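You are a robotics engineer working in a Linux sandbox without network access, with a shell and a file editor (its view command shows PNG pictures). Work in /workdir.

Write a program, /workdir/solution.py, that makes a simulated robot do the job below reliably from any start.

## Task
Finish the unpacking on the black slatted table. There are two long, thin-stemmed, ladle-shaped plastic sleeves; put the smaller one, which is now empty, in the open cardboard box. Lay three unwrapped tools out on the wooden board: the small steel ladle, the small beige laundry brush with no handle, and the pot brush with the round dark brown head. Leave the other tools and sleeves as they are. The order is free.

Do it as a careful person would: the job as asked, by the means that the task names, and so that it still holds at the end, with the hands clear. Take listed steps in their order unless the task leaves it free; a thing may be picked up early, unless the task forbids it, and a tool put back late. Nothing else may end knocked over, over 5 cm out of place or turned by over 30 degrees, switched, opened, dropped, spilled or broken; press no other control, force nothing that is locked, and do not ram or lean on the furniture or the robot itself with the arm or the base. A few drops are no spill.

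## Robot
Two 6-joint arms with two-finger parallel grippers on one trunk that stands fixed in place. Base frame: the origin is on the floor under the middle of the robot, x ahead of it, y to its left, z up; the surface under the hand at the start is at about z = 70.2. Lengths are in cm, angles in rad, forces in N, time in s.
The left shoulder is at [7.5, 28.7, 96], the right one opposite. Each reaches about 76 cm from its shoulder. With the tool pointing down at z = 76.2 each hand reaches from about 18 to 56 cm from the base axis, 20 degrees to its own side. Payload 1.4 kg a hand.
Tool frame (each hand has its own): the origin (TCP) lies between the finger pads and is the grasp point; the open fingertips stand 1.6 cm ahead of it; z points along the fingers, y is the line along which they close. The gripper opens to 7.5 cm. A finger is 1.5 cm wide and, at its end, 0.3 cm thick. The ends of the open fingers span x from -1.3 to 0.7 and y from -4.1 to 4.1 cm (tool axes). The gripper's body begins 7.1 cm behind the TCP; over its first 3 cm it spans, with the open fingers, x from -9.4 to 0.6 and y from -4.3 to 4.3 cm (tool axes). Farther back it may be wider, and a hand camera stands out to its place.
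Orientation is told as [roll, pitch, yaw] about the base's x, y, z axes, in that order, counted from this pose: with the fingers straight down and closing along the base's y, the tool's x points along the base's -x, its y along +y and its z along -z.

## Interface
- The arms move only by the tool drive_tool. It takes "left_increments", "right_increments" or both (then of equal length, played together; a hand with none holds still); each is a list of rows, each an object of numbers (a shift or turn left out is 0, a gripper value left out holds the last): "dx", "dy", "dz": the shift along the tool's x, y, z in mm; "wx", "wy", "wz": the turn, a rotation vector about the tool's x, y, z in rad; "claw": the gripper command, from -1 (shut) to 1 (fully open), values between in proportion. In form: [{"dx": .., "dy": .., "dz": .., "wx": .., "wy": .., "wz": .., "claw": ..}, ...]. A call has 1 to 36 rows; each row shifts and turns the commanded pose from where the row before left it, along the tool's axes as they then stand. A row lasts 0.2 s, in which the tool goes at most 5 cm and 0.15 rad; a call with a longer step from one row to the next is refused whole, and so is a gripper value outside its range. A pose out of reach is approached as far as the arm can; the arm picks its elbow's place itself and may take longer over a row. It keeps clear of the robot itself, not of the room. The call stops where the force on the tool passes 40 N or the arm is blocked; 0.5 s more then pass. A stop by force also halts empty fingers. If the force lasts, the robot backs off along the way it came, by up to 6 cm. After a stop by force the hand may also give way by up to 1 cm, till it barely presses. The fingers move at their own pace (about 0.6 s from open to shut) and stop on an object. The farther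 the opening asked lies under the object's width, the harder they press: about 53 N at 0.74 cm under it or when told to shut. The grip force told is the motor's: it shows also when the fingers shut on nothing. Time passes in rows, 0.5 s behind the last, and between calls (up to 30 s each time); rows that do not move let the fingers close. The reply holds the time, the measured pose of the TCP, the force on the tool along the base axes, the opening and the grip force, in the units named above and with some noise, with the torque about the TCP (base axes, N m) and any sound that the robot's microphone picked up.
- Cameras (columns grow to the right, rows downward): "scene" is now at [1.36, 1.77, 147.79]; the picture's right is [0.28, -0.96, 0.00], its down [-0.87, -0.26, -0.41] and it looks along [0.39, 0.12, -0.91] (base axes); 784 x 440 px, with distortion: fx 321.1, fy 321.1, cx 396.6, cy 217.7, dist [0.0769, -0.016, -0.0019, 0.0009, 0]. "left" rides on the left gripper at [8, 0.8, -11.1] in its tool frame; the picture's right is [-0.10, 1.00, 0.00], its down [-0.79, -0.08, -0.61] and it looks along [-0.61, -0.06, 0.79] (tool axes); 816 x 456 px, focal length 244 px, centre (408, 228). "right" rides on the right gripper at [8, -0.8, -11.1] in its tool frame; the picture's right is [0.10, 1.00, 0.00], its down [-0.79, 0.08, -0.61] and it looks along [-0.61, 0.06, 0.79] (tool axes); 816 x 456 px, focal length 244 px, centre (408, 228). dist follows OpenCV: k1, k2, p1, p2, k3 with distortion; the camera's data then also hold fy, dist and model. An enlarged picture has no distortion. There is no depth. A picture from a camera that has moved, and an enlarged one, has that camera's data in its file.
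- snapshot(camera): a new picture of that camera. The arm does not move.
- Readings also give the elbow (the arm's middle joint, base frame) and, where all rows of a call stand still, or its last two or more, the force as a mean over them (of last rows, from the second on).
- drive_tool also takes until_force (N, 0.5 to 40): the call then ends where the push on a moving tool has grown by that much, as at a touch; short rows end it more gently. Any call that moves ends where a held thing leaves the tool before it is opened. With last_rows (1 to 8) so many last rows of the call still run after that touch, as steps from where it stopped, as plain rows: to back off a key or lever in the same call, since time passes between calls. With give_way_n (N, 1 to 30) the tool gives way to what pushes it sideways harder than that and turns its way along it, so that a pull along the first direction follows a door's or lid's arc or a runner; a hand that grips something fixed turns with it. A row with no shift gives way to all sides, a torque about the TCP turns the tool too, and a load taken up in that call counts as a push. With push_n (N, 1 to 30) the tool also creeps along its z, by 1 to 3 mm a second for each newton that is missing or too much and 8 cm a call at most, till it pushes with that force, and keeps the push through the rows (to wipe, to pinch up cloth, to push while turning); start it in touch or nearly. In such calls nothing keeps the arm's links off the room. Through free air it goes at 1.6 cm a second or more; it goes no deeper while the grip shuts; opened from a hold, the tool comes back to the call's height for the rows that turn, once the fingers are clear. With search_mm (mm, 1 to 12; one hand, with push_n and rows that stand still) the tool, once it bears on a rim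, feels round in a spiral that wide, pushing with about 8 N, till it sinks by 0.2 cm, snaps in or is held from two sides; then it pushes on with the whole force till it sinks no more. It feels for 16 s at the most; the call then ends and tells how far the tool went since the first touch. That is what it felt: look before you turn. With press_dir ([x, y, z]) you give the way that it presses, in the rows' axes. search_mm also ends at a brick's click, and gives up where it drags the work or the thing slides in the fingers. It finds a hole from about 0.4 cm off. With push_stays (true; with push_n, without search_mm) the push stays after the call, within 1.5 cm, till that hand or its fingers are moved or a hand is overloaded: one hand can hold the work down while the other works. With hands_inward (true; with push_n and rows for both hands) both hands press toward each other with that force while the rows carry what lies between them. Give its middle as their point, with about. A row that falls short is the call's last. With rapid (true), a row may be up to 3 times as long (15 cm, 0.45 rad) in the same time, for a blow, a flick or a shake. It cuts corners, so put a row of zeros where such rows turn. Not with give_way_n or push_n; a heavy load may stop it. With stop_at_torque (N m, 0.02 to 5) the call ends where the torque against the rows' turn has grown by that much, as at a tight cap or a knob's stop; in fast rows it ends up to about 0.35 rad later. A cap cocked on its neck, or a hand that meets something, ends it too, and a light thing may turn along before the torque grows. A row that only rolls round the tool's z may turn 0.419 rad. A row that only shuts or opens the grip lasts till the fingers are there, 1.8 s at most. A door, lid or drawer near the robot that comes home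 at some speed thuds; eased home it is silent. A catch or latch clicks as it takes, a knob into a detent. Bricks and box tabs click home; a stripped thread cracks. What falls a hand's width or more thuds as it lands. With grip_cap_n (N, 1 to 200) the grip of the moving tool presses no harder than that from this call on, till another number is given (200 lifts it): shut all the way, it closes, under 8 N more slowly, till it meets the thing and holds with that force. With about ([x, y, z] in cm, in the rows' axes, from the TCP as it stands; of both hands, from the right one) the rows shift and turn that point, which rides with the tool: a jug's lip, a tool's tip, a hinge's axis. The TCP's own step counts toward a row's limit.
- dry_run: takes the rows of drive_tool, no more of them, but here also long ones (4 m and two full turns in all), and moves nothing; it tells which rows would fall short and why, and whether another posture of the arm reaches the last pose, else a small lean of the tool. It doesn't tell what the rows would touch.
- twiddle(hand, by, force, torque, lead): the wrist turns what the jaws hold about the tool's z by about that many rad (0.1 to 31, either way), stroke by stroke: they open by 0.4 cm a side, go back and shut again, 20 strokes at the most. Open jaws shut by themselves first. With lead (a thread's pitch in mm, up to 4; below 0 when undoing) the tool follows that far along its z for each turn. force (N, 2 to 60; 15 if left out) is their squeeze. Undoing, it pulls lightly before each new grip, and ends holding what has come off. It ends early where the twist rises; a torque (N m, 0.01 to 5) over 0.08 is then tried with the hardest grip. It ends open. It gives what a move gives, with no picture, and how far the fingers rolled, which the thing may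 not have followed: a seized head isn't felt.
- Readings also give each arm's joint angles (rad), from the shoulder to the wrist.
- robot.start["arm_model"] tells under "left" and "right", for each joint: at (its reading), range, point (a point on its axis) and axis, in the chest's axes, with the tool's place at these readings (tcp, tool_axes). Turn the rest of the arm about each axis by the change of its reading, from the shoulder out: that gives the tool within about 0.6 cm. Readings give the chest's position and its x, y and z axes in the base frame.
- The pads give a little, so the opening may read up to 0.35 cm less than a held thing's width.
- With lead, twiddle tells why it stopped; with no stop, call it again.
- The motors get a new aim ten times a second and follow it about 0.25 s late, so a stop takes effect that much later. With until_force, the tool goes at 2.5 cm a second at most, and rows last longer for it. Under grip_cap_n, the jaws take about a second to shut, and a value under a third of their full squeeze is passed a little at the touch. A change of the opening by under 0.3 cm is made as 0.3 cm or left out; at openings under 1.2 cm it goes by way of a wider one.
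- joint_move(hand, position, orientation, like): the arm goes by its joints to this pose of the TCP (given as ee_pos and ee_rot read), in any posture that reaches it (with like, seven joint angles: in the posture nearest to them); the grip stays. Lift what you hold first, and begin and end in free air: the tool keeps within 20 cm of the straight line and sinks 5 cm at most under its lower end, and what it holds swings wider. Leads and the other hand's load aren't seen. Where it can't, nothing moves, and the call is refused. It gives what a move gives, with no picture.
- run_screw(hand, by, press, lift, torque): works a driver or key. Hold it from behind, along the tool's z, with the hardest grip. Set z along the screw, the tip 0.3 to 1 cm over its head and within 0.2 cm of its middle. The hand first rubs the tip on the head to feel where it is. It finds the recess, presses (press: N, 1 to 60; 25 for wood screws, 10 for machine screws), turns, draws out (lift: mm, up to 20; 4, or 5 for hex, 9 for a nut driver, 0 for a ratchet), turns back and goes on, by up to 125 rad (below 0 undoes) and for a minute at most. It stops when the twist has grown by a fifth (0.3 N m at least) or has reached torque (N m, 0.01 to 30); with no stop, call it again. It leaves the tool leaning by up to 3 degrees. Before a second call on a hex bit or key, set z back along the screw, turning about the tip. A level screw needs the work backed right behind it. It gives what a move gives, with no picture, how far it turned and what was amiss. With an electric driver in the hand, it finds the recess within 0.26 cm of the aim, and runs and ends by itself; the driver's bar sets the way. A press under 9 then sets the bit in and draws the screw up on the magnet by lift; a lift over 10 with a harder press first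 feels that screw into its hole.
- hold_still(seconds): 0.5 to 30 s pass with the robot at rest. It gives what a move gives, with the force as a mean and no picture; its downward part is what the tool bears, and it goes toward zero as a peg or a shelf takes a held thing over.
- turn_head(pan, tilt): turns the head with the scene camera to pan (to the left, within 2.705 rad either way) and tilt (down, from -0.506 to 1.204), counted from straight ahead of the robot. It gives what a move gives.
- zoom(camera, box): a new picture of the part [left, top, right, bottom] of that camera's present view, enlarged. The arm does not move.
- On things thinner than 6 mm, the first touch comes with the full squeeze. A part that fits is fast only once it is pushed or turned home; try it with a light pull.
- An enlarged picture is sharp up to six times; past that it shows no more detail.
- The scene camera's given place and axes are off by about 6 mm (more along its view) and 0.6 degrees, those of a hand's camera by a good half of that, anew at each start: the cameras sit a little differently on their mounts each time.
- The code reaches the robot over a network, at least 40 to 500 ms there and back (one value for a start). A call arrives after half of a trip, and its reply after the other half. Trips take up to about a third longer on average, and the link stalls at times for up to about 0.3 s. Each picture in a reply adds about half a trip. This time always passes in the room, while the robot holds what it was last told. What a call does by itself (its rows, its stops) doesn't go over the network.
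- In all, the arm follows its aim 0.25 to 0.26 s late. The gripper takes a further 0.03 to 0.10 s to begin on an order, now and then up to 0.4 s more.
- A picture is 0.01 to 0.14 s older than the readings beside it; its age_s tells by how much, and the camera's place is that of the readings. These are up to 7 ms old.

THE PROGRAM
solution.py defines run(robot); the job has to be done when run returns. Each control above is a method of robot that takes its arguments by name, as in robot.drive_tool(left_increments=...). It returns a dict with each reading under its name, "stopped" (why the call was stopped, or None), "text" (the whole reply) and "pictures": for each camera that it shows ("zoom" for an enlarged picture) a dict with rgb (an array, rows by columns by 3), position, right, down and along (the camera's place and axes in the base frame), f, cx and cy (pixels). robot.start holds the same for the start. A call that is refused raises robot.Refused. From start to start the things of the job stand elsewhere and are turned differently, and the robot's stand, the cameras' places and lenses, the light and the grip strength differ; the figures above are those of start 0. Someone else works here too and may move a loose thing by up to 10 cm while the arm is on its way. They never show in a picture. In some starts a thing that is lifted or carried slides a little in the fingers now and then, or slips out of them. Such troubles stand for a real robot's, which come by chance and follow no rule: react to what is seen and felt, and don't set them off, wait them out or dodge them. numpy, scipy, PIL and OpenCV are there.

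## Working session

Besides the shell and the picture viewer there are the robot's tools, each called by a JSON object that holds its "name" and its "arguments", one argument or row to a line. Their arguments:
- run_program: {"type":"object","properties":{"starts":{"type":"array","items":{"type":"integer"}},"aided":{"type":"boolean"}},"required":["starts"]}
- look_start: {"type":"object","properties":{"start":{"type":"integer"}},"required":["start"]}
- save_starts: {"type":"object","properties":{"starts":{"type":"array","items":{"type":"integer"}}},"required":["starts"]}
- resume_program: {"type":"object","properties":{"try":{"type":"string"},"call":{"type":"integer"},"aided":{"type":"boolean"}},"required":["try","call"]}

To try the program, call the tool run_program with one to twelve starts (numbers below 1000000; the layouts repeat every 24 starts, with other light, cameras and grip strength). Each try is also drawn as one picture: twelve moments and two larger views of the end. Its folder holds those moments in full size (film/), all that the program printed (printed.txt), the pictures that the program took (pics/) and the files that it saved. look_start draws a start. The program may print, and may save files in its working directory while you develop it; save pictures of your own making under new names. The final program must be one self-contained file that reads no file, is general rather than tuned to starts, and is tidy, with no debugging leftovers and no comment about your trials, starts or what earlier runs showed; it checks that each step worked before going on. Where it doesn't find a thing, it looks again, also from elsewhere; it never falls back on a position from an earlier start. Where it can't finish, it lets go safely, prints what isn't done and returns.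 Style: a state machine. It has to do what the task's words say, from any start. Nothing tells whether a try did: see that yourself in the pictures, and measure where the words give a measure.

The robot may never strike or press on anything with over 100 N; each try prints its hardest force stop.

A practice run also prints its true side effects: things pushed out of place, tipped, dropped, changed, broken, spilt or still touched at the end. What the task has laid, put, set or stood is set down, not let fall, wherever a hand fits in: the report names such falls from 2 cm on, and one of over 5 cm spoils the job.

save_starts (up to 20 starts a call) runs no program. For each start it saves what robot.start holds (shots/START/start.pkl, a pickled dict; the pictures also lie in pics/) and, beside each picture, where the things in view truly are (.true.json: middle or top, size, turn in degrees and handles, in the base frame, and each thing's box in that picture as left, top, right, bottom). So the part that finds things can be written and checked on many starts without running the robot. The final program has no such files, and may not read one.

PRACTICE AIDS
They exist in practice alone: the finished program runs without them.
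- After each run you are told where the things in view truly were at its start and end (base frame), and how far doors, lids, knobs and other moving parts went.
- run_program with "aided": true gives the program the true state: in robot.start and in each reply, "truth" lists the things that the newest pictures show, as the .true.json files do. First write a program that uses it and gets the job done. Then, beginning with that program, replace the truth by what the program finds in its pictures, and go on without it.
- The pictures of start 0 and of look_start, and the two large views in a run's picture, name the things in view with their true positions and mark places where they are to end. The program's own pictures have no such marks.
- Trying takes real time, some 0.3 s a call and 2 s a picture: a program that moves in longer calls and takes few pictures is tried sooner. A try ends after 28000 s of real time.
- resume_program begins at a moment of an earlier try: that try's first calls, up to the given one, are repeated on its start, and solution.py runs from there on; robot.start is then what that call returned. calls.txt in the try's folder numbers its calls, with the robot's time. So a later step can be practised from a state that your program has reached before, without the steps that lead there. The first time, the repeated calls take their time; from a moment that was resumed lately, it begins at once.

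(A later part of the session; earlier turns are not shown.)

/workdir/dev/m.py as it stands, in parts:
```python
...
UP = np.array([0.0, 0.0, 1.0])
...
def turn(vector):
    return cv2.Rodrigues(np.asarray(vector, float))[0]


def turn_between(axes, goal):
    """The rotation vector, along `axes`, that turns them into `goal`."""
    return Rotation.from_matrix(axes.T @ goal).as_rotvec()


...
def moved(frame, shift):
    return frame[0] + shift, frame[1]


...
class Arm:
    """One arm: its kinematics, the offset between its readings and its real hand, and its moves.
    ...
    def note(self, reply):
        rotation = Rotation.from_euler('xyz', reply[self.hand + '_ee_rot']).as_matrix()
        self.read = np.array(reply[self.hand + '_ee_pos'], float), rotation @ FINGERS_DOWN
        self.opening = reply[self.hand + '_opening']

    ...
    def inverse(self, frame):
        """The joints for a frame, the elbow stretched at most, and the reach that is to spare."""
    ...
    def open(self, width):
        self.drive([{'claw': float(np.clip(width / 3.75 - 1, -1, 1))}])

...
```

```bash
cd /workdir/runs/019_start0 && cut -c1-260 log.txt
```

```text
start [35.2 18.  90.4] aim [35.2 18.  90.4] F [6.0, 8.2, 1.8] q [ 0.972  1.04   0.599  1.101  1.211 -0.782] lag [-0.001 -0.001  0.001 -0.001 -0.851 -0.001] spare 0.8 
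taken
in fast [35.4 17.9 90.3] aim [35.4 17.9 90.3] F [-9.9, -13.4, -4.5] q [ 0.969  1.031  0.616  1.091  1.21  -0.782] lag [-0.002  0.003 -0.003  0.003 -0.848 -0.002] spare 0.9 stopped in row 1 (right hand): the force on the tool passed its limit at 40 N (the readi
in fast [35.3 17.9 90.4] aim [35.3 17.9 90.4] F [-6.2, -6.4, -2.2] q [ 0.969  1.023  0.63   1.084  1.21  -0.78 ] lag [-0.001  0.    -0.001  0.001 -0.848 -0.002] spare 1.0 stopped in row 1 (right hand): the force on the tool passed its limit at 40 N (the readin
in [35.2 17.8 90.3] aim [35.2 17.8 90.3] F [-6.8, -8.0, -3.3] q [ 0.969  0.998  0.684  1.049  1.21  -0.778] lag [ 0.    -0.002  0.002 -0.002 -0.85   0.001] spare 1.3 stopped in row 4 (right hand): the force on the tool passed its limit at 40 N (the readings ar
in [35.1 17.8 90.1] aim [35.1 17.8 90.1] F [-10.5, -13.9, -4.8] q [ 0.97   0.974  0.738  1.011  1.21  -0.777] lag [ 0.001  0.001 -0.001  0.    -0.851  0.001] spare 1.6 stopped in row 4 (right hand): the force on the tool passed its limit at 40 N (the readings 
up [35.2 17.7 90.8] aim [35.2 17.7 90.8] F [2.0, 2.6, 0.9] q [ 0.97   0.988  0.682  1.054  1.215 -0.778] lag [ 0.    -0.002  0.004 -0.001 -0.858 -0.001] spare 1.3 stopped in row 6 (right hand): the force on the tool passed its limit at 40 N (the readings are f
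down [35.2 18.  88.3] aim [35.2 17.7 87.8] F [9.0, 12.6, 5.4] q [ 0.97   0.976  0.806  0.937  1.206 -0.777] lag [ 0.    -0.006  0.03  -0.018 -0.849 -0.002] spare 2.0 
out [35.  18.  87.9] aim [35.  18.  87.9] F [7.6, 8.3, 1.9] q [ 0.972  1.     0.773  0.962  1.206 -0.777] lag [ 0.001  0.001 -0.002  0.001 -0.842  0.   ] spare 1.8 stopped in row 4 (right hand): the force on the tool passed its limit at 40 N (the readings are 
up [35.  17.8 88.2] aim [35.  17.8 88.2] F [4.5, 7.0, 1.5] q [ 0.972  1.004  0.749  0.993  1.215 -0.777] lag [ 0.     0.002 -0.004  0.002 -0.859  0.   ] spare 1.6 stopped in row 6 (right hand): the force on the tool passed its limit at 40 N (the readings are f
down [35. 18. 86.] aim [35.  17.8 85.2] F [5.8, 8.6, 3.5] q [ 0.972  0.997  0.855  0.885  1.208 -0.777] lag [ 0.     0.009  0.01  -0.009 -0.852  0.   ] spare 2.4 
still [35.  17.8 85.7] aim [35.  17.8 85.2] F [2.9, 4.7, 1.1] q [ 0.972  0.997  0.866  0.878  1.21  -0.777] lag [ 0.     0.009 -0.001 -0.002 -0.854  0.   ] spare 2.5 
time: 210.8
left_ee_pos: [17.29, 58.86, 101.06]
left_ee_rot: [0.003, -0.333, 1.197]
left_force: [0.1, 0.6, 0.0]
left_mean force: [0.15, 0.07, 0.14]
left_moment: [0.01, 0.01, -0.01]
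left_opening: 5.0
left_finger_force: 0.0
left_joint angles: [-1.196, 0.009, 0.0, 1.691, 1.108, 1.574, 0.002]
left_elbow: [6.79, 32.09, 122.39]
right_ee_pos: [34.97, 17.85, 85.66]
right_ee_rot: [-0.047, -0.532, 1.836]
right_force: [2.9, 4.7, 1.1]
right_mean force: [3.63, 4.71, 1.56]
right_moment: [-0.01, 0.04, -0.02]
right_opening: 0.2
right_finger_force: 11.8
right_joint angles: [0.972, 0.997, 0.0, 0.866, 0.878, 1.21, -0.777]
right_elbow: [19.62, -10.0, 110.29]
chest position: [-0.02, 0.01, 96.01]
chest axes: [[1.0, 0.0, 0.0], [0.0, 1.0, 0.0], [0.0, 0.0, 1.0]]
head pan, tilt: [-0.145, 1.002]
stops so far: 7, the hardest at 40 N
```

```bash
cd /workdir/runs && ls 019_start0/film 018_start0/film; python -c "
import cv2,numpy as np
a=[cv2.imread('017_start0/film/'+n) for n in ('07_188s.png','08_217s.png')]
print(a[0].shape)
h,w=a[0].shape[:2]
cv2.imwrite('../pics/a.png',np.vstack([cv2.resize(i[int(h*.1):int(h*.95),int(w*.2):int(w*.85)],None,fx=1.8,fy=1.8) for i in a]))"
```

```text
018_start0/film:
00_0s.png
01_11s.png
02_34s.png
03_64s.png
04_75s.png
05_98s.png
06_113s.png
07_136s.png
08_155s.png
09_174s.png
10_206s.png
11_220s.png

019_start0/film:
00_195s.png
01_195s.png
02_195s.png
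03_195s.png
04_195s.png
05_195s.png
06_206s.png
07_206s.png
08_206s.png
09_206s.png
10_211s.png
11_211s.png
(400, 640, 3)
```

View /workdir/runs/019_start0/film.png

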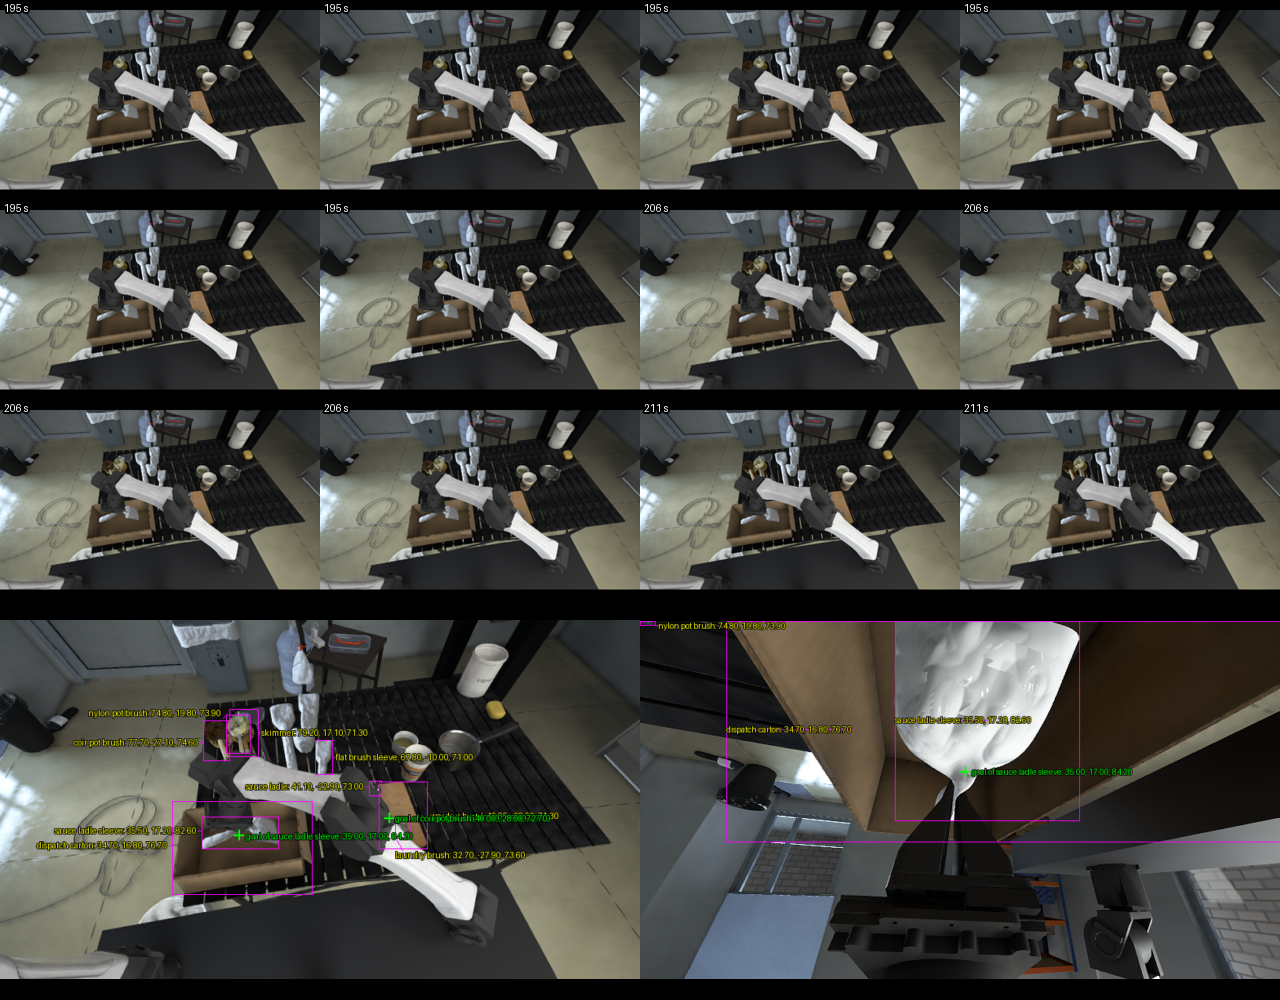

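```bash
cd /workdir/dev && cat m.py > ../solution.py && cat >> ../solution.py <<'EOF'

def run(robot):
    a=Arm(robot,'right'); a.shift=np.zeros(3); out=[]
    def show(t,r):
        a.note(r); j,s=a.inverse(a.read); q=np.array(r['right_joint angles'])[[0,1,3,4,5,6]]; q[4]=np.pi/2-q[4]
        if r['stopped']: a.aim=a.read
        out.append(' '.join(map(str,(r['time'],t,np.round(a.read[0],1),'aim',np.round(a.aim[0],1),'F',r['right_force'],'q',q[1:4],'lag',np.round(a.inverse(a.aim)[0]-q,3)[:5],'spare %.1f'%s,(r['stopped'] or '')[:16]))))
    def mv(d,n,t):
        v=a.aim[1].T@np.array(d,float)*10/n; a.aim=moved(a.aim,np.array(d,float))
        show(t,robot.drive_tool(right_increments=[dict(dx=v[0],dy=v[1],dz=v[2])]*n))
    show('start',robot.start)
    show('open',robot.drive_tool(right_increments=[dict(claw=1)]))
    u=np.array([.5,.86,0])
    for k in range(3):
        mv(-3*u,8,'in')
        mv(3*UP,8,'up')
        mv(-3*UP,8,'down')
    mv(3*u,8,'out');mv(3*u,8,'out');mv(3*u,8,'out')
    mv(-9*u,3,'in fast')
    mv(9*u,3,'out fast')
    r=robot.hold_still(seconds=2); show('still',r)
    open('log.txt','w').write('\n'.join(out))
EOF
```

```text
(no output)
```

{"name": "resume_program", "arguments": {
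  "try": "017_start0",
  "call": 106,
  "aided": true
}}

```text
start 0: the program ran to its end; ended at 228 s after 16 calls; force stops 0; side effects: none; picture: runs/020_start0/film.png
truly, at the start (base frame, cm): sauce ladle sleeve middle [59.9, -3.5, 70.9]; dispatch carton middle [34.7, 16.8, 76.7], turned -90.0 degrees; sauce ladle middle [28.4, -12.7, 70.6], turned -1.0 degrees; wooden board middle [40.0, -28.0, 71.3], turned 0.0 degrees; laundry brush middle [61.0, -27.5, 71.4], turned -155.0 degrees; coir pot brush middle [77.7, 27.1, 74.6], turned 16.0 degrees; paper cup middle [55.5, -40.0, 75.8], turned -90.0 degrees
truly, at the end (base frame, cm): sauce ladle sleeve middle [38.8, 7.7, 76.4]; dispatch carton middle [34.7, 16.8, 76.7], turned -90.0 degrees; sauce ladle middle [41.1, -22.9, 73.0], turned -6.0 degrees; wooden board middle [40.0, -28.0, 71.3], turned 0.0 degrees; laundry brush middle [32.7, -27.9, 73.6], turned 157.0 degrees; coir pot brush middle [77.7, 27.1, 74.6], turned 16.0 degrees; skimmer middle [79.2, 17.1, 71.3], turned 15.0 degrees
```

```bash
cd /workdir/runs/020_start0 && cut -c1-260 log.txt
```

```text
194.6 start [35.2 18.  90.4] aim [35.2 18.  90.4] F [6.0, 8.2, 1.8] q [1.04  0.599 1.101] lag [-0.001 -0.001  0.001 -0.001  0.   ] spare 0.8 
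196.3 open [35.4 18.  90.6] aim [35.2 18.  90.4] F [2.1, 2.0, 0.1] q [1.04  0.588 1.107] lag [ 0.001 -0.001  0.012 -0.007  0.   ] spare 0.8 
198.5 in [33.7 15.6 90.6] aim [33.7 15.5 90.4] F [5.6, 7.0, 1.1] q [0.826 0.986 0.927] lag [-0.002  0.     0.006 -0.004 -0.001] spare 3.6 
200.7 up [33.8 15.6 94.2] aim [33.7 15.5 93.4] F [-4.8, -4.0, -2.7] q [0.819 0.857 1.044] lag [-0.002  0.018 -0.003  0.006 -0.001] spare 2.5 
202.9 down [33.8 15.6 90.8] aim [33.7 15.5 90.4] F [3.0, 4.3, 1.0] q [0.826 0.977 0.93 ] lag [-0.     0.     0.015 -0.007 -0.001] spare 3.5 
205.1 in [32.2 13.1 90.8] aim [32.2 12.9 90.4] F [3.0, 5.5, 0.9] q [0.681 1.223 0.833] lag [-0.003 -0.001  0.019 -0.013  0.001] spare 6.1 
207.3 up [32.2 12.9 93.4] aim [32.2 12.9 93.4] F [-1.0, -0.6, -1.5] q [0.67 1.14 0.93] lag [-0.001  0.003 -0.005  0.004  0.001] spare 5.1 
209.6 down [32.3 13.1 91. ] aim [32.2 12.9 90.4] F [5.5, 7.7, 2.0] q [0.672 1.23  0.824] lag [-0.003  0.008  0.012 -0.004  0.001] spare 6.2 
211.8 in [30.7 10.4 90.8] aim [30.7 10.3 90.4] F [3.2, 4.2, 1.1] q [0.553 1.431 0.754] lag [-0.002  0.003  0.011 -0.008  0.001] spare 8.9 
214.0 up [30.7 10.4 93.5] aim [30.7 10.3 93.4] F [2.1, 4.8, -1.6] q [0.538 1.346 0.857] lag [-0.002  0.002  0.002 -0.     0.001] spare 7.7 
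216.2 down [30.8 10.5 91.4] aim [30.7 10.3 90.4] F [1.4, 1.9, 0.9] q [0.541 1.429 0.754] lag [-0.002  0.015  0.013 -0.008  0.001] spare 8.9 
218.4 out [32.4 12.9 91.6] aim [32.2 12.9 90.4] F [-2.6, -4.6, -0.6] q [0.649 1.25  0.813] lag [ 0.002  0.031 -0.008  0.007 -0.003] spare 6.5 
220.6 out [34.  15.5 91.8] aim [33.7 15.5 90.4] F [-6.8, -9.5, -3.4] q [0.796 0.995 0.92 ] lag [ 0.005  0.03  -0.003  0.003 -0.005] spare 3.6 
222.9 out [35.6 18.1 92. ] aim [35.2 18.  90.4] F [3.8, 2.3, 0.6] q [1.007 0.606 1.093] lag [ 0.004  0.032 -0.006  0.007 -0.005] spare 0.9 
224.1 in fast [31.  10.8 91.2] aim [30.7 10.3 90.4] F [3.8, 4.9, 0.8] q [0.552 1.421 0.75 ] lag [-0.002  0.004  0.021 -0.004 -0.002] spare 8.7 
225.3 out fast [35.6 18.  91.6] aim [35.2 18.  90.4] F [-6.4, -9.9, -3.1] q [1.011 0.616 1.087] lag [ 0.008  0.028 -0.016  0.013 -0.007] spare 0.9 
227.9 still [35.5 18.1 91.6] aim [35.2 18.  90.4] F [-4.9, -7.6, -2.2] q [1.011 0.614 1.091] lag [ 0.004  0.028 -0.014  0.009 -0.007] spare 0.9 
```

```bash
cd /workdir/runs && for d in 00*_start* 01[0-2]_start* 016*; do echo "$d: $(wc -l < $d/printed.txt) lines, sleeve: $(grep -c -i sleeve $d/solution.py)"; done; ls 020_start0/film
```

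```text
002_start1:  lines, sleeve: 
004_start0: 177 lines, sleeve: 0
006_start0: 24 lines, sleeve: 0
006_start2: 24 lines, sleeve: 0
006_start3: 24 lines, sleeve: 0
007_start0: 92 lines, sleeve: 6
008_start0: 41 lines, sleeve: 6
009_start0: 17 lines, sleeve: 1
009_start1: 17 lines, sleeve: 1
009_start10: 19 lines, sleeve: 1
009_start11: 17 lines, sleeve: 1
009_start2: 17 lines, sleeve: 1
009_start3: 17 lines, sleeve: 1
009_start4: 17 lines, sleeve: 1
009_start5: 17 lines, sleeve: 1
009_start6: 17 lines, sleeve: 1
009_start7: 17 lines, sleeve: 1
009_start8: 17 lines, sleeve: 1
009_start9: 17 lines, sleeve: 1
010_start0: 37 lines, sleeve: 6
011_start10: 2 lines, sleeve: 1
012_start10: 35 lines, sleeve: 0
016_start0: 12 lines, sleeve: 0
00_195s.png
01_195s.png
02_195s.png
03_195s.png
04_205s.png
05_205s.png
06_216s.png
07_216s.png
08_228s.png
09_228s.png
10_228s.png
11_228s.pngbash: 002_start1/printed.txt: No such file or directory
grep: 002_start1/solution.py: No such file or directory
```

View /workdir/runs/020_start0/film.png

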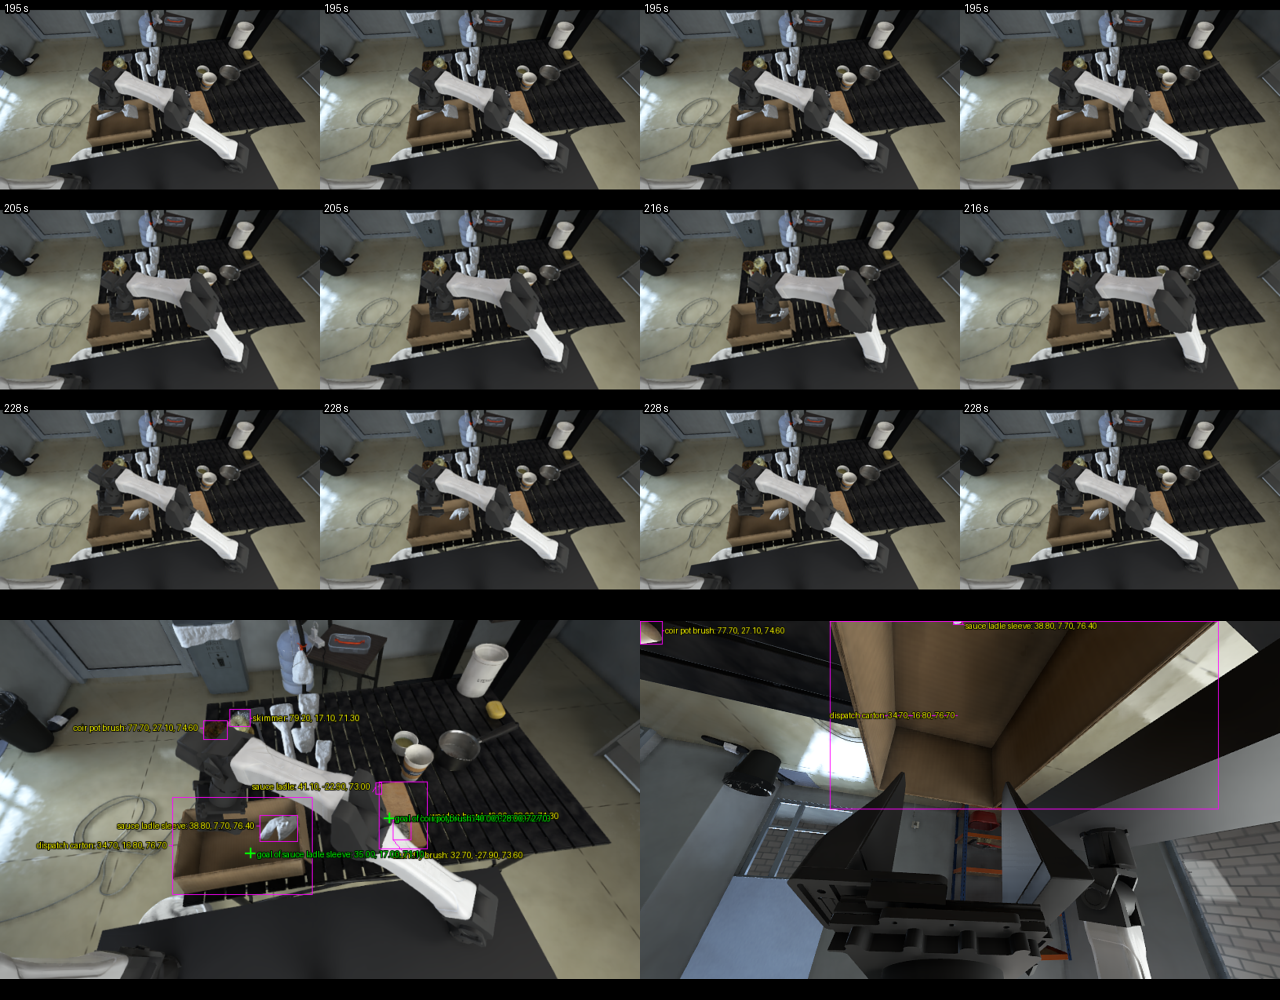

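```bash
cd /workdir/runs && grep -n -i -A14 "def run" 008_start0/solution.py | cut -c1-200 | head -50; cut -c1-170 008_start0/printed.txt | head -24; echo; grep -n -i -A22 "def run" 010_start0/solution.py | cut -c1-200 | head -40; cut -c1-170 010_start0/printed.txt | head -20
```

```text
76:def run(robot):
77-    b=Bot(robot)
78-    b.jm('left',[20,50,102],tool(0.9)); b.jm('right',[20,-50,102],tool(-0.9))
79-    b.note(robot.turn_head(pan=0.0,tilt=1.0))
80-    p=b.snap('scene','scene')
81-    T=b.truth; B=np.array(T['wooden board']['centre'])
82-    def claw(h,c,**kw):
83-        r=b.note(robot.drive_tool(**{h+'_increments':[{'claw':c}]+[{}]*2},**kw)); print('claw',c,r[h+'_opening'],r[h+'_finger_force'],r['stopped'])
84-    def tr(n): print('   TRUE',{k:v for k,v in T[n].items() if k not in('name','size')})
85-    U=np.array([0,0,1.])
86-    S=np.array(T['sauce ladle sleeve']['centre']); P=np.array([S[0]+1,S[1]+.2,72.9]); l=minlean('right',P,0.06)+.03; R=tool(0.06,l)
87-    C=np.array(T['dispatch carton']['centre']); R2=tool(np.pi/2,l); Q=np.array([C[0],C[1]+1,73.5])
88-    b.go('right',[35,-25,98],tool(0,.3)); b.go('right',P+[-2,0,18],R,claw=0.4)
89-    print('empty'); b.go('right',Q+[0,0,17],R2); b.go('right',P+[-2,0,18],R)
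90-    b.go('right',P+[0,0,5],R); b.go('right',P+[0,0,5],R); b.go('right',P,R,step=1)
go right [ 35. -25.  98.] err [-0.3   0.05  0.24] [ 0.4 -0.   0. ] F [-1.5, -1.5, -2.6] open 7.5
go right [58.9 -3.3 90.9] err [0.26 0.42 0.76] [ 0.5 -1.1  0.3] F [-1.9, -1.2, 1.3] open 5.3
empty
go right [34.7 17.8 90.5] err [-0.06 -0.27 -0.13] [-0.5  0.1 -0.7] F [-7.5, -10.9, -1.7] open 5.3
go right [58.9 -3.3 90.9] err [-0.08  0.5  -0.07] [0.3 0.3 0.8] F [-3.0, -1.0, 2.0] open 5.3
go right [60.9 -3.3 77.9] err [0.16 0.11 0.28] [ 0.  -0.1 -0.3] F [-7.8, -4.5, 1.3] open 5.3
go right [60.9 -3.3 77.9] err [ 0.14  0.06 -0.03] [ 0.  -0.1 -0.2] F [2.5, 1.7, 1.0] open 5.3
go right [60.9 -3.3 72.9] err [ 0.14 -0.12  0.36] [-0.1 -0.4  0.1] F [-0.1, 1.6, 1.9] open 5.3
claw -0.6 1.4 0.0 None
claw -0.8 0.75 0.1 None
   TRUE {'centre': [59.8, -4.1, 71.1], 'corners': [[71.2, -3.2, 70.4], [49.1, 0.2, 71.2], [48.8, -8.0, 71.1], [71.1, -5.5, 70.3]], 'top_z': 73.0}
go right [60.9 -3.3 77.9] err [-0.46 -0.33 -1.78] [-0.9  1.6  0.2] F [-4.0, -2.5, -0.4] open 0.75
   TRUE {'centre': [59.0, -4.5, 71.1], 'corners': [[70.4, -3.9, 70.4], [48.3, 0.0, 71.2], [47.8, -8.0, 71.1], [70.3, -6.3, 70.4]], 'top_z': 73.1}
go right [57.9 -3.3 93.9] err [ 0.26 -0.14  1.91] [ 1.1 -2.2  0.1] F [-3.3, -2.1, 1.1] open 0.75
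   TRUE {'centre': [59.0, -4.5, 71.1], 'corners': [[70.4, -3.9, 70.4], [48.3, 0.0, 71.2], [47.8, -8.1, 71.1], [70.3, -6.3, 70.4]], 'top_z': 73.1}
go right [53.3  0.9 93.8] err [-0.1  -0.3  -1.71] [-1.2  1.8 -1.1] F [11.8, 9.5, 2.2] open 0.75
   TRUE {'centre': [59.0, -4.5, 71.1], 'corners': [[70.4, -3.9, 70.4], [48.3, 0.0, 71.2], [47.8, -8.1, 71.1], [70.3, -6.3, 70.4]], 'top_z': 73.1}
go right [48.6  5.1 93.7] err [-0.06  0.04  0.01] [-0.2 -0.1  0.3] F [0.3, 0.8, -1.4] open 0.75
   TRUE {'centre': [59.0, -4.5, 71.1], 'corners': [[70.4, -3.9, 70.4], [48.3, 0.0, 71.2], [47.8, -8.1, 71.1], [70.3, -6.3, 70.4]], 'top_z': 73.1}
go right [44.   9.4 93.7] err [-0.02  0.08  0.13] [ 0.4 -0.1 -0.3] F [2.4, 2.3, -0.4] open 0.75
   TRUE {'centre': [59.0, -4.5, 71.1], 'corners': [[70.4, -3.9, 70.4], [48.3, 0.0, 71.2], [47.8, -8.1, 71.1], [70.3, -6.3, 70.4]], 'top_z': 73.1}
go right [39.3 13.6 93.6] err [-0.09  0.05  1.3 ] [ 1.1 -1.1 -0.1] F [-4.1, -5.6, -2.0] open 0.75
   TRUE {'centre': [59.0, -4.5, 71.1], 'corners': [[70.4, -3.9, 70.4], [48.3, 0.0, 71.2], [47.8, -8.1, 71.1], [70.3, -6.3, 70.4]], 'top_z': 73.1}
go right [34.7 17.8 93.5] err [-0.04 -0.16 -0.15] [-0.3  0.2  0.1] F [-8.1, -10.0, -3.4] open 0.75

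90:def run(robot):
91-    b=Bot(robot)
92-    b.park('left'); b.park('right')
93-    b.note(robot.turn_head(pan=0.0,tilt=1.0))
94-    p=b.snap('scene','scene')
95-    T=b.truth; B=np.array(T['wooden board']['centre'])
96-    def claw(h,c,**kw):
97-        r=b.note(robot.drive_tool(**{h+'_increments':[{'claw':c}]+[{}]*2},**kw)); print('claw',c,r[h+'_opening'],r[h+'_finger_force'],r['stopped'])
98-    def tr(n): print('   TRUE',*[v for k,v in T[n].items() if k not in('name','size')])
99-    U=np.array([0,0,1.])
100-    for q in([.5,0,1.7,0,0,0],[.5,0,1.7,0,0,1.57],[.5,0,1.7,0,1.2,1.57]):
101-        P,R=fk('left',q); b.jm('left',P,R); b.note(robot.turn_head(pan=1.0,tilt=.7)); p1=b.snap('x','scene'); b.zoom('g',p1,P-R[:,2]*8,2.5)
102-    b.park('left'); b.note(robot.turn_head(pan=0.0,tilt=1.0))
103-    S=np.array(T['sauce ladle sleeve']['centre']); P=np.array([S[0]+1,S[1]+.2,72.7]); l=minlean('right',P,0.06)+.03; R=tool(0.06,l)
104-    C=np.array(T['dispatch carton']['centre']); R2=tool(np.pi/2,l); Q=np.array([C[0],C[1]+4,73.5])
105-    b.go('right',[35,-25,98],tool(0,.3),quiet=1); b.go('right',P+[-2,0,18],R,claw=0.4,quiet=1)
106-    b.go('right',P+[0,0,5],R,quiet=1); b.go('right',P,R,step=1)
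107-    claw('right',-1,grip_cap_n=8); b.snap('h','right'); tr('sauce ladle sleeve')
108-    b.go('right',P+[0,0,5],R,step=1); b.snap('h','right'); tr('sauce ladle sleeve')
109-    A=P+[-3,0,21]; b.go('right',A,R,step=2); b.snap('h','right');  tr('sauce ladle sleeve')
110-    for f in (.2,.4,.6,.8,1):
111-        b.go('right',A+(Q+U*20-A)*f,tool(.06+1.51*f,l),step=1.5); b.snap('h','right');  tr('sauce ladle sleeve')
112-    b.go('right',Q,R2,step=1.5); b.snap('h','right');tr('sauce ladle sleeve'); claw('right',.2); b.go('right',Q+[0,0,20],R2); b.snap('h','right');tr('sauce ladle sleeve')
go right [60.9 -3.3 72.7] err [-0.05  0.09  0.47] [-0.   0.  -0.3] F [-1.5, 0.1, 0.7] open 5.3 0.0
claw -1 0.2 12.0 None
   TRUE [60.0, -3.9, 71.2] [[71.2, -3.0, 70.3], [49.5, 0.3, 71.3], [49.2, -7.5, 71.2], [71.2, -5.4, 70.3]] 73.2
go right [60.9 -3.3 77.7] err [-0.49  0.04 -1.25] [-0.4  1.1  0.2] F [-5.1, -2.8, -1.3] open 0.2 11.8
   TRUE [59.5, -4.3, 74.1] [[70.6, -5.3, 73.3], [70.6, -3.0, 73.4], [48.6, -1.4, 73.1], [48.8, -8.2, 74.0]] 76.2
go right [57.9 -3.3 93.7] err [ 0.1  -0.21  0.38] [ 0.2 -0.5  0.4] F [-2.7, -2.1, 0.1] open 0.2 11.2
   TRUE [57.0, -4.8, 91.4] [[68.0, -5.7, 90.8], [68.0, -3.4, 91.0], [46.2, -2.5, 89.4], [46.6, -9.2, 90.6]] 93.6
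go right [53.3  1.5 93.7] err [ 0.17 -0.19 -0.83] [-0.7  0.9 -0.8] F [5.5, 4.0, -0.1] open 0.2 11.8
   TRUE [53.4, -0.2, 90.3] [[64.0, 2.4, 89.5], [63.4, 4.6, 89.6], [42.4, -1.8, 88.5], [45.4, -7.9, 89.7]] 92.6
go right [48.6  6.3 93.6] err [ 0.12 -0.17 -0.82] [-0.7  0.7 -0.8] F [-0.1, -0.4, -1.0] open 0.2 11.7
   TRUE [49.2, 4.5, 90.2] [[58.3, 10.5, 89.3], [56.9, 12.3, 89.6], [39.5, -0.8, 88.1], [44.5, -5.4, 89.4]] 92.6
go right [44.  11.2 93.6] err [ 0.12 -0.18 -0.45] [-0.6  0.2 -1. ] F [0.8, -0.9, -1.3] open 0.2 11.9
   TRUE [44.9, 9.2, 90.4] [[51.3, 17.9, 89.5], [49.4, 19.1, 89.9], [37.7, 0.9, 88.4], [44.1, -1.6, 89.4]] 92.8
go right [39.3 16.  93.5] err [0.33 0.01 0.48] [ 0.2 -0.5 -0.6] F [-6.2, -7.9, -3.2] open 0.2 12.3
   TRUE [40.9, 14.2, 91.2] [[44.9, 24.0, 90.2], [42.8, 24.9, 90.6], [36.4, 4.1, 89.1], [43.3, 3.8, 90.0]] 93.7
go right [34.7 20.8 93.5] err [ 0.04 -0.45  0.4 ] [ 0.3 -0.6 -0.8] F [-2.5, -5.8, 0.0] open 0.2 11.9
   TRUE [35.5, 18.3, 90.8] [[40.7, 9.1, 89.5], [36.7, 28.8, 89.9], [34.4, 29.0, 90.2], [34.0, 7.2, 89.2]] 93.3
go right [34.7 20.8 73.5] err [0.13 0.35 0.79] [ 0.3 -0.5 -0.4] F [0.9, 2.8, 0.1] open 0.2 11.9
   TRUE [36.2, 19.1, 71.9] [[42.5, 10.4, 71.3], [37.2, 29.9, 70.9], [34.9, 30.0, 71.0], [33.7, 7.8, 71.3]] 73.9
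claw 0.2 4.53 0.1 None
```

```bash
cd /workdir/runs && sed -n 91,110p 008_start0/solution.py | cut -c1-200; cut -c1-170 008_start0/printed.txt | sed -n 25,41p; echo; grep -n -i "sleeve" 007_start0/solution.py | cut -c1-220; grep -n -i -B3 -A3 "stopped" 007_start0/printed.txt | cut -c1-170 | head -50
```

```text
    claw('right',-.6,grip_cap_n=8); b.snap('h','right'); claw('right',-.8,grip_cap_n=8); b.snap('h','right'); tr('sauce ladle sleeve')
    b.go('right',P+[0,0,5],R,step=1); b.snap('h','right'); tr('sauce ladle sleeve')
    A=P+[-3,0,21]; b.go('right',A,R,step=2); b.snap('h','right');  tr('sauce ladle sleeve')
    for f in (.2,.4,.6,.8,1):
        b.go('right',A+(Q+U*20-A)*f,tool(.06+1.51*f,l),step=1.5); b.snap('h','right');  tr('sauce ladle sleeve')
    b.go('right',Q,R2,step=1.5); b.snap('h','right');tr('sauce ladle sleeve'); claw('right',.2); b.go('right',Q+[0,0,20],R2); b.snap('h','right');tr('sauce ladle sleeve')
    t=T['laundry brush']; P=np.array(t['centre']); P[2]=72.6+1.7; l=minlean('right',P,0,26); R=tool(0,l)
    b.go('right',P+U*18,R,claw=-.4); b.go('right',P+U*2,R);  b.go('right',P+U*.7,R); b.snap('d','right')
    dn=R.T@-U; d=R.T@np.array([-5,0,0.])
    for pn in (2,4):
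        r=b.note(robot.drive_tool(right_increments=[{}]*5,push_n=pn,press_dir=list(dn))); print(r['text'][:120].replace('\n',';'),r['right_ee_pos'],r['right_force'],r['stopped'])
        r=b.note(robot.drive_tool(right_increments=[dict(dx=d[0],dy=d[1],dz=d[2])]*8,push_n=pn,press_dir=list(dn))); print(r['right_ee_pos'],r['right_ee_rot'],r['right_force'],r['stopped'])
        b.snap('d','right'); tr('laundry brush')
    b.go('right',b.pose('right')[0]+U*6,R); b.snap('d','right'); tr('laundry brush')
    b.save()
   TRUE {'centre': [59.0, -4.5, 71.1], 'corners': [[70.4, -3.9, 70.4], [48.3, 0.0, 71.2], [47.8, -8.1, 71.1], [70.3, -6.3, 70.4]], 'top_z': 73.1}
go right [34.7 17.8 73.5] err [0.57 0.09 4.53] [-1.  -1.7 -1.1] F [-4.0, -5.1, 18.0] open 0.75
   TRUE {'centre': [59.0, -4.5, 71.1], 'corners': [[70.4, -3.9, 70.4], [48.3, 0.0, 71.2], [47.8, -8.1, 71.1], [70.3, -6.3, 70.4]], 'top_z': 73.1}
claw 0.2 4.55 0.0 None
go right [34.7 17.8 93.5] err [-0.36 -0.4  -5.92] [-0.   2.7  1.7] F [-2.7, -1.7, -2.0] open 4.55
   TRUE {'centre': [59.0, -4.5, 71.1], 'corners': [[70.4, -3.9, 70.4], [48.3, 0.0, 71.2], [47.8, -8.1, 71.1], [70.3, -6.3, 70.4]], 'top_z': 73.1}
go right [ 61.  -27.5  92.3] err [0.37 0.21 0.92] [ 1.  -0.8  1.1] F [1.3, 0.4, 1.2] open 2.15
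go right [ 61.  -27.5  76.3] err [ 0.11 -0.05  0.34] [-0.2 -0.1 -0.4] F [-1.4, -0.3, 2.6] open 2.15
go right [ 61.  -27.5  75. ] err [-0.07 -0.05 -0.09] [-0.1  0.1 -0.3] F [-10.9, -1.6, 1.7] open 2.15
time: 56.5;left_ee_pos: [20.02, 50.14, 101.86];left_ee_rot: [0.005, -0.002, 0.902];left_force: [0.1, 0.7, 0.0];left_mean [60.9, -27.57, 74.76] [-7.3, -0.7, 4.5] None
[60.61, -27.54, 74.78] [0.002, -0.59, -0.007] [7.7, 0.3, 4.6] None
   TRUE {'centre': [61.0, -27.5, 71.4], 'yaw': -155.0, 'tilt': 0, 'foot_top_z': [70.2, 72.6]}
time: 60.4;left_ee_pos: [20.02, 50.13, 101.87];left_ee_rot: [0.005, -0.002, 0.902];left_force: [1.5, 0.9, 0.7];left_mean [60.58, -27.54, 74.73] [2.5, -0.8, 7.3] None
[59.17, -27.49, 74.66] [0.001, -0.689, -0.009] [4.6, -1.4, 6.6] None
   TRUE {'centre': [60.1, -27.5, 71.4], 'yaw': -155.0, 'tilt': 0, 'foot_top_z': [70.2, 72.6]}
go right [ 59.2 -27.5  80.7] err [-5.33 -0.06 -5.65] [-0.5 14.5 -0.1] F [-8.8, -1.1, 1.7] open 2.15
   TRUE {'centre': [55.9, -27.4, 71.4], 'yaw': -154.0, 'tilt': 0, 'foot_top_z': [70.2, 72.6]}

87:    # sleeve
88:    S=np.array(T['sauce ladle sleeve']['centre']); P=np.array([S[0]+1,S[1]+.2,72.4]); l=minlean('right',P,0.06); R=tool(0.06,l); print('lean',l)
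90:    claw('right',-1,grip_cap_n=8); b.snap('h','right'); tr('sauce ladle sleeve')
91:    b.go('right',P+[0,0,5],R,step=1); b.snap('h','right'); tr('sauce ladle sleeve')
92:    b.go('right',P+[-2,0,18],R); b.snap('h','right'); b.zoom('s',p,P+[0,0,18],3); tr('sauce ladle sleeve')
94:    b.go('right',Q+[0,0,17],R2); b.go('right',Q+[0,0,17],R2); b.snap('h','right'); b.go('right',Q,R2,step=1.5); b.snap('h','right');tr('sauce ladle sleeve'); claw('right',.4); b.go('right',Q+[0,0,20],R2); b.snap('h','
11-   TRUE {'name': 'sauce ladle sleeve', 'centre': [58.4, -4.9, 72.3], 'corners': [[69.5, -6.1, 71.1], [69.5, -3.8, 71.2], [47.5, -1.4, 72.3], [47.6, -8.5, 72.7]], 'top_
12-go right [58.9 -3.3 90.4] err [ 0.35 -0.47 -0.68] [-0.1 -0.7 -0.4] F [3.6, 0.0, -1.4] open 0.17
13-   TRUE {'name': 'sauce ladle sleeve', 'centre': [57.8, -5.1, 86.9], 'corners': [[68.7, -6.8, 86.3], [68.9, -4.5, 86.5], [47.3, -1.4, 85.3], [46.9, -8.3, 86.4]], 'top_
14:STOP stopped in row 12 (right hand): the force on the tool passed its limit at 42 N (the readings are from after the stop); the commanded pose is now the measured one
15-go right [34.7 17.8 90.5] err [ 8.98 -8.04 -1.25] [ -1.8  -1.1 -27.3] F [-2.3, -1.5, -0.9] open 0.17
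16:STOP stopped in row 5 (right hand): the force on the tool passed its limit at 40 N (the readings are from after the stop); the commanded pose is now the measured one
17-go right [34.7 17.8 90.5] err [ 7.32 -5.45 -0.36] [ -2.9  -5.2 -11.6] F [3.2, 4.0, 1.4] open 0.17
18-go right [34.7 17.8 73.5] err [4.16 0.99 6.  ] [ 5.2 -7.3 -2.4] F [1.5, -5.8, 12.8] open 0.17
19-   TRUE {'name': 'sauce ladle sleeve', 'centre': [41.1, 15.8, 79.0], 'corners': [[42.6, 5.8, 77.1], [44.0, 23.8, 82.2], [41.9, 24.9, 80.5], [40.6, 4.9, 77.6]], 'top_z'
--
84-go left [56. -5. 86.] err [0.29 0.17 1.27] [ 0.7 -1.   0.5] F [4.0, -3.0, 0.6] open 1.85
85-go left [52.  -6.  77.6] err [ 1.22 -0.62  2.75] [-1.9 -1.7 -0.5] F [10.2, -5.3, 7.1] open 1.85
86-   TRUE {'name': 'coir pot brush', 'centre': [57.2, -7.3, 80.0], 'size': [17.5, 8.0, 3.3], 'yaw': -20.0, 'tilt': 10, 'foot_top_z': [76.7, 83.3]}
87:STOP stopped in row 8 (left hand): the force on the tool passed its limit at 40 N (the readings are from after the stop); the commanded pose is now the measured one
88-go left [52.  -6.  72.6] err [ 1.45 -4.89  8.78] [-12.5  -4.1   0.2] F [1.1, -2.1, 2.2] open 1.85
89-   TRUE {'name': 'coir pot brush', 'centre': [57.2, -11.7, 81.4], 'size': [17.5, 8.0, 3.3], 'yaw': -18.0, 'tilt': 19, 'foot_top_z': [76.8, 86.0]}
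90-claw 0.2 4.55 0.1 None
```

```bash
cd /workdir/runs && python -c "
import cv2,numpy as np
fs=['017_start0/film/08_217s.png','017_start0/film/11_319s.png','019_start0/film/11_211s.png','020_start0/film/04_205s.png','020_start0/film/06_216s.png','020_start0/film/11_228s.png']
a=[cv2.imread(n) for n in fs]
c=[cv2.resize(i[140:310,160:340],None,fx=2.5,fy=2.5,interpolation=cv2.INTER_CUBIC) for i in a]
cv2.imwrite('../pics/a.png',np.vstack([np.hstack(c[:3]),np.hstack(c[3:])]))"
```

```text
(no output)
```

View /workdir/pics/a.png

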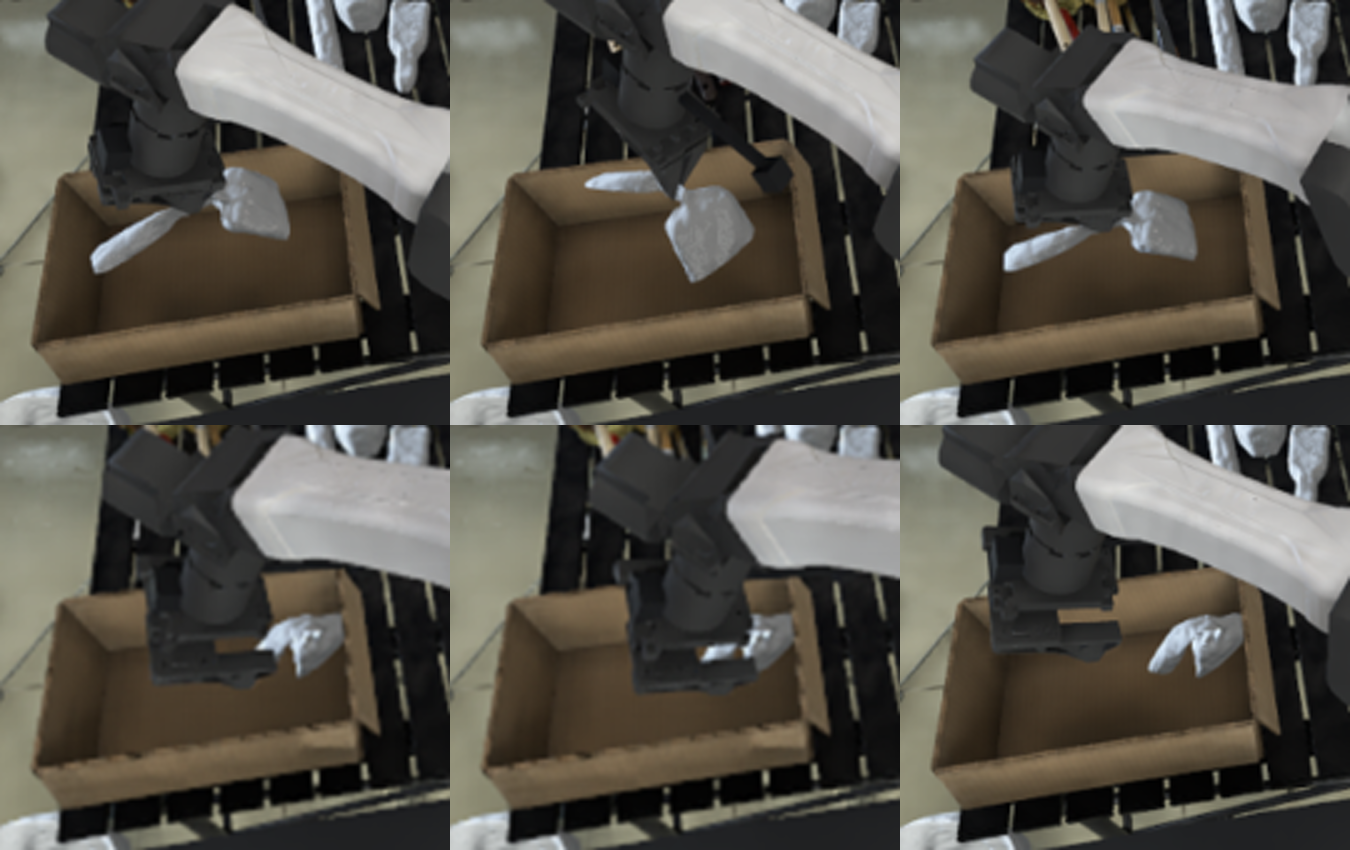

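```bash
cd /workdir/dev && cat > probe_head.py <<'EOF'

class P:
    def __init__(s,robot,hand='right'):
        s.r=robot; s.h=hand; s.a=Arm(robot,hand); s.a.shift=np.zeros(3); s.out=[]; s.T={}; s.show('start',robot.start)
    def show(s,t,r):
        a=s.a; a.note(r); j,sp=a.inverse(a.read); q=np.array(r[s.h+'_joint angles'])[[0,1,3,4,5,6]]; q[4]=np.pi/2-q[4]
        s.out.append(' '.join(map(str,(r['time'],t,np.round(a.read[0],1),'off',np.round(a.read[0]-a.aim[0],1),'F',r[s.h+'_force'],'lag',np.round((a.inverse(a.aim)[0]-q)*1000).astype(int),'sp %.1f'%sp,'op',a.opening,r[s.h+'_finger_force'],(r['stopped'] or '')[:17]))))
        if r['stopped']: a.aim=a.read
    def to(s,p,R=None,pace=1.5,t='to'):
        a=s.a; R=a.aim[1] if R is None else R; p=np.array(p,float); w=turn_between(a.aim[1],R); n=min(36,int(max(np.linalg.norm(p-a.aim[0]),30*np.linalg.norm(w))/pace)+1); rows=[]; p0,R0=a.aim
        for k in range(1,n+1):
            g=p0+(p-p0)*k/n,R0@turn(w*k/n)
            rows.append(dict(zip(('dx','dy','dz','wx','wy','wz'),map(float,[*a.aim[1].T@(g[0]-a.aim[0])*10,*turn_between(a.aim[1],g[1])])))); a.aim=g
        s.show(t,s.r.drive_tool(**{s.h+'_increments':rows}))
    def by(s,d,pace=.4,t='by'): s.to(s.a.aim[0]+d,None,pace,t+str(list(d)))
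    def claw(s,c,**k): s.show('claw',s.r.drive_tool(**{s.h+'_increments':[dict(claw=c)]*3},**k))
    def look(s,name='sauce ladle sleeve',cam='scene'):
        r=s.r.snapshot(camera=cam)
        for t in r.get('truth',[]):
            if t['name']==name: s.out.append('   TRUE '+' '.join(str(v) for k,v in t.items() if k not in('name','size')))
    def end(s): open('log.txt','w').write('\n'.join(s.out)+'\n')
EOF
cat m.py probe_head.py > ../solution.py && cat >> ../solution.py <<'EOF'
def run(robot):
    p=P(robot); R=p.a.aim[1]
    p.by([0,0,5],1); p.by([0,0,12],1.5); p.look()
    p.to([45,-15,90]); p.look()
    for d in([-3,0,0],[3,0,0],[0,0,-3],[0,0,3]): p.by(d)
    R2=turn([0,0,1.72])@R
    p.to([40,-5,90],R2); p.look()
    for d in([-1,-3,0],[1,3,0],[0,0,-3],[0,0,3]): p.by(d)
    p.to([35,10,90]); p.look()
    for d in([-1,-3,0],[1,3,0]): p.by(d)
    p.to([35,14,90]); p.look()
    for d in([-1,-3,0],[1,3,0]): p.by(d)
    p.to([35.2,18,90]); p.look()
    for d in([-1,-3,0],[1,3,0]): p.by(d)
    p.end()
EOF
```

```text
(no output)
```

{"name": "resume_program", "arguments": {
  "try": "017_start0",
  "call": 102,
  "aided": true
}}

```text
start 0: the program ran to its end; ended at 234 s after 27 calls; force stops 4, the hardest at 40 N; side effects: sauce ladle sleeve is still touched; picture: runs/021_start0/film.png
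truly, at the start (base frame, cm): sauce ladle sleeve middle [59.9, -3.5, 70.9]; dispatch carton middle [34.7, 16.8, 76.7], turned -90.0 degrees; sauce ladle middle [28.4, -12.7, 70.6], turned -1.0 degrees; wooden board middle [40.0, -28.0, 71.3], turned 0.0 degrees; laundry brush middle [61.0, -27.5, 71.4], turned -155.0 degrees; coir pot brush middle [77.7, 27.1, 74.6], turned 16.0 degrees; paper cup middle [55.5, -40.0, 75.8], turned -90.0 degrees
truly, at the end (base frame, cm): sauce ladle sleeve middle [36.7, 5.8, 85.7]; dispatch carton middle [34.6, 17.5, 76.7], turned -89.0 degrees; sauce ladle middle [41.1, -22.9, 73.0], turned -6.0 degrees; wooden board middle [40.0, -28.0, 71.3], turned 0.0 degrees; laundry brush middle [32.7, -27.9, 73.6], turned 157.0 degrees; coir pot brush middle [77.7, 27.1, 74.6], turned 16.0 degrees; flat brush sleeve middle [67.8, -10.0, 71.0]; skimmer middle [79.2, 17.1, 71.3], turned 15.0 degrees; laundry brush sleeve middle [77.3, -3.9, 71.8]
```

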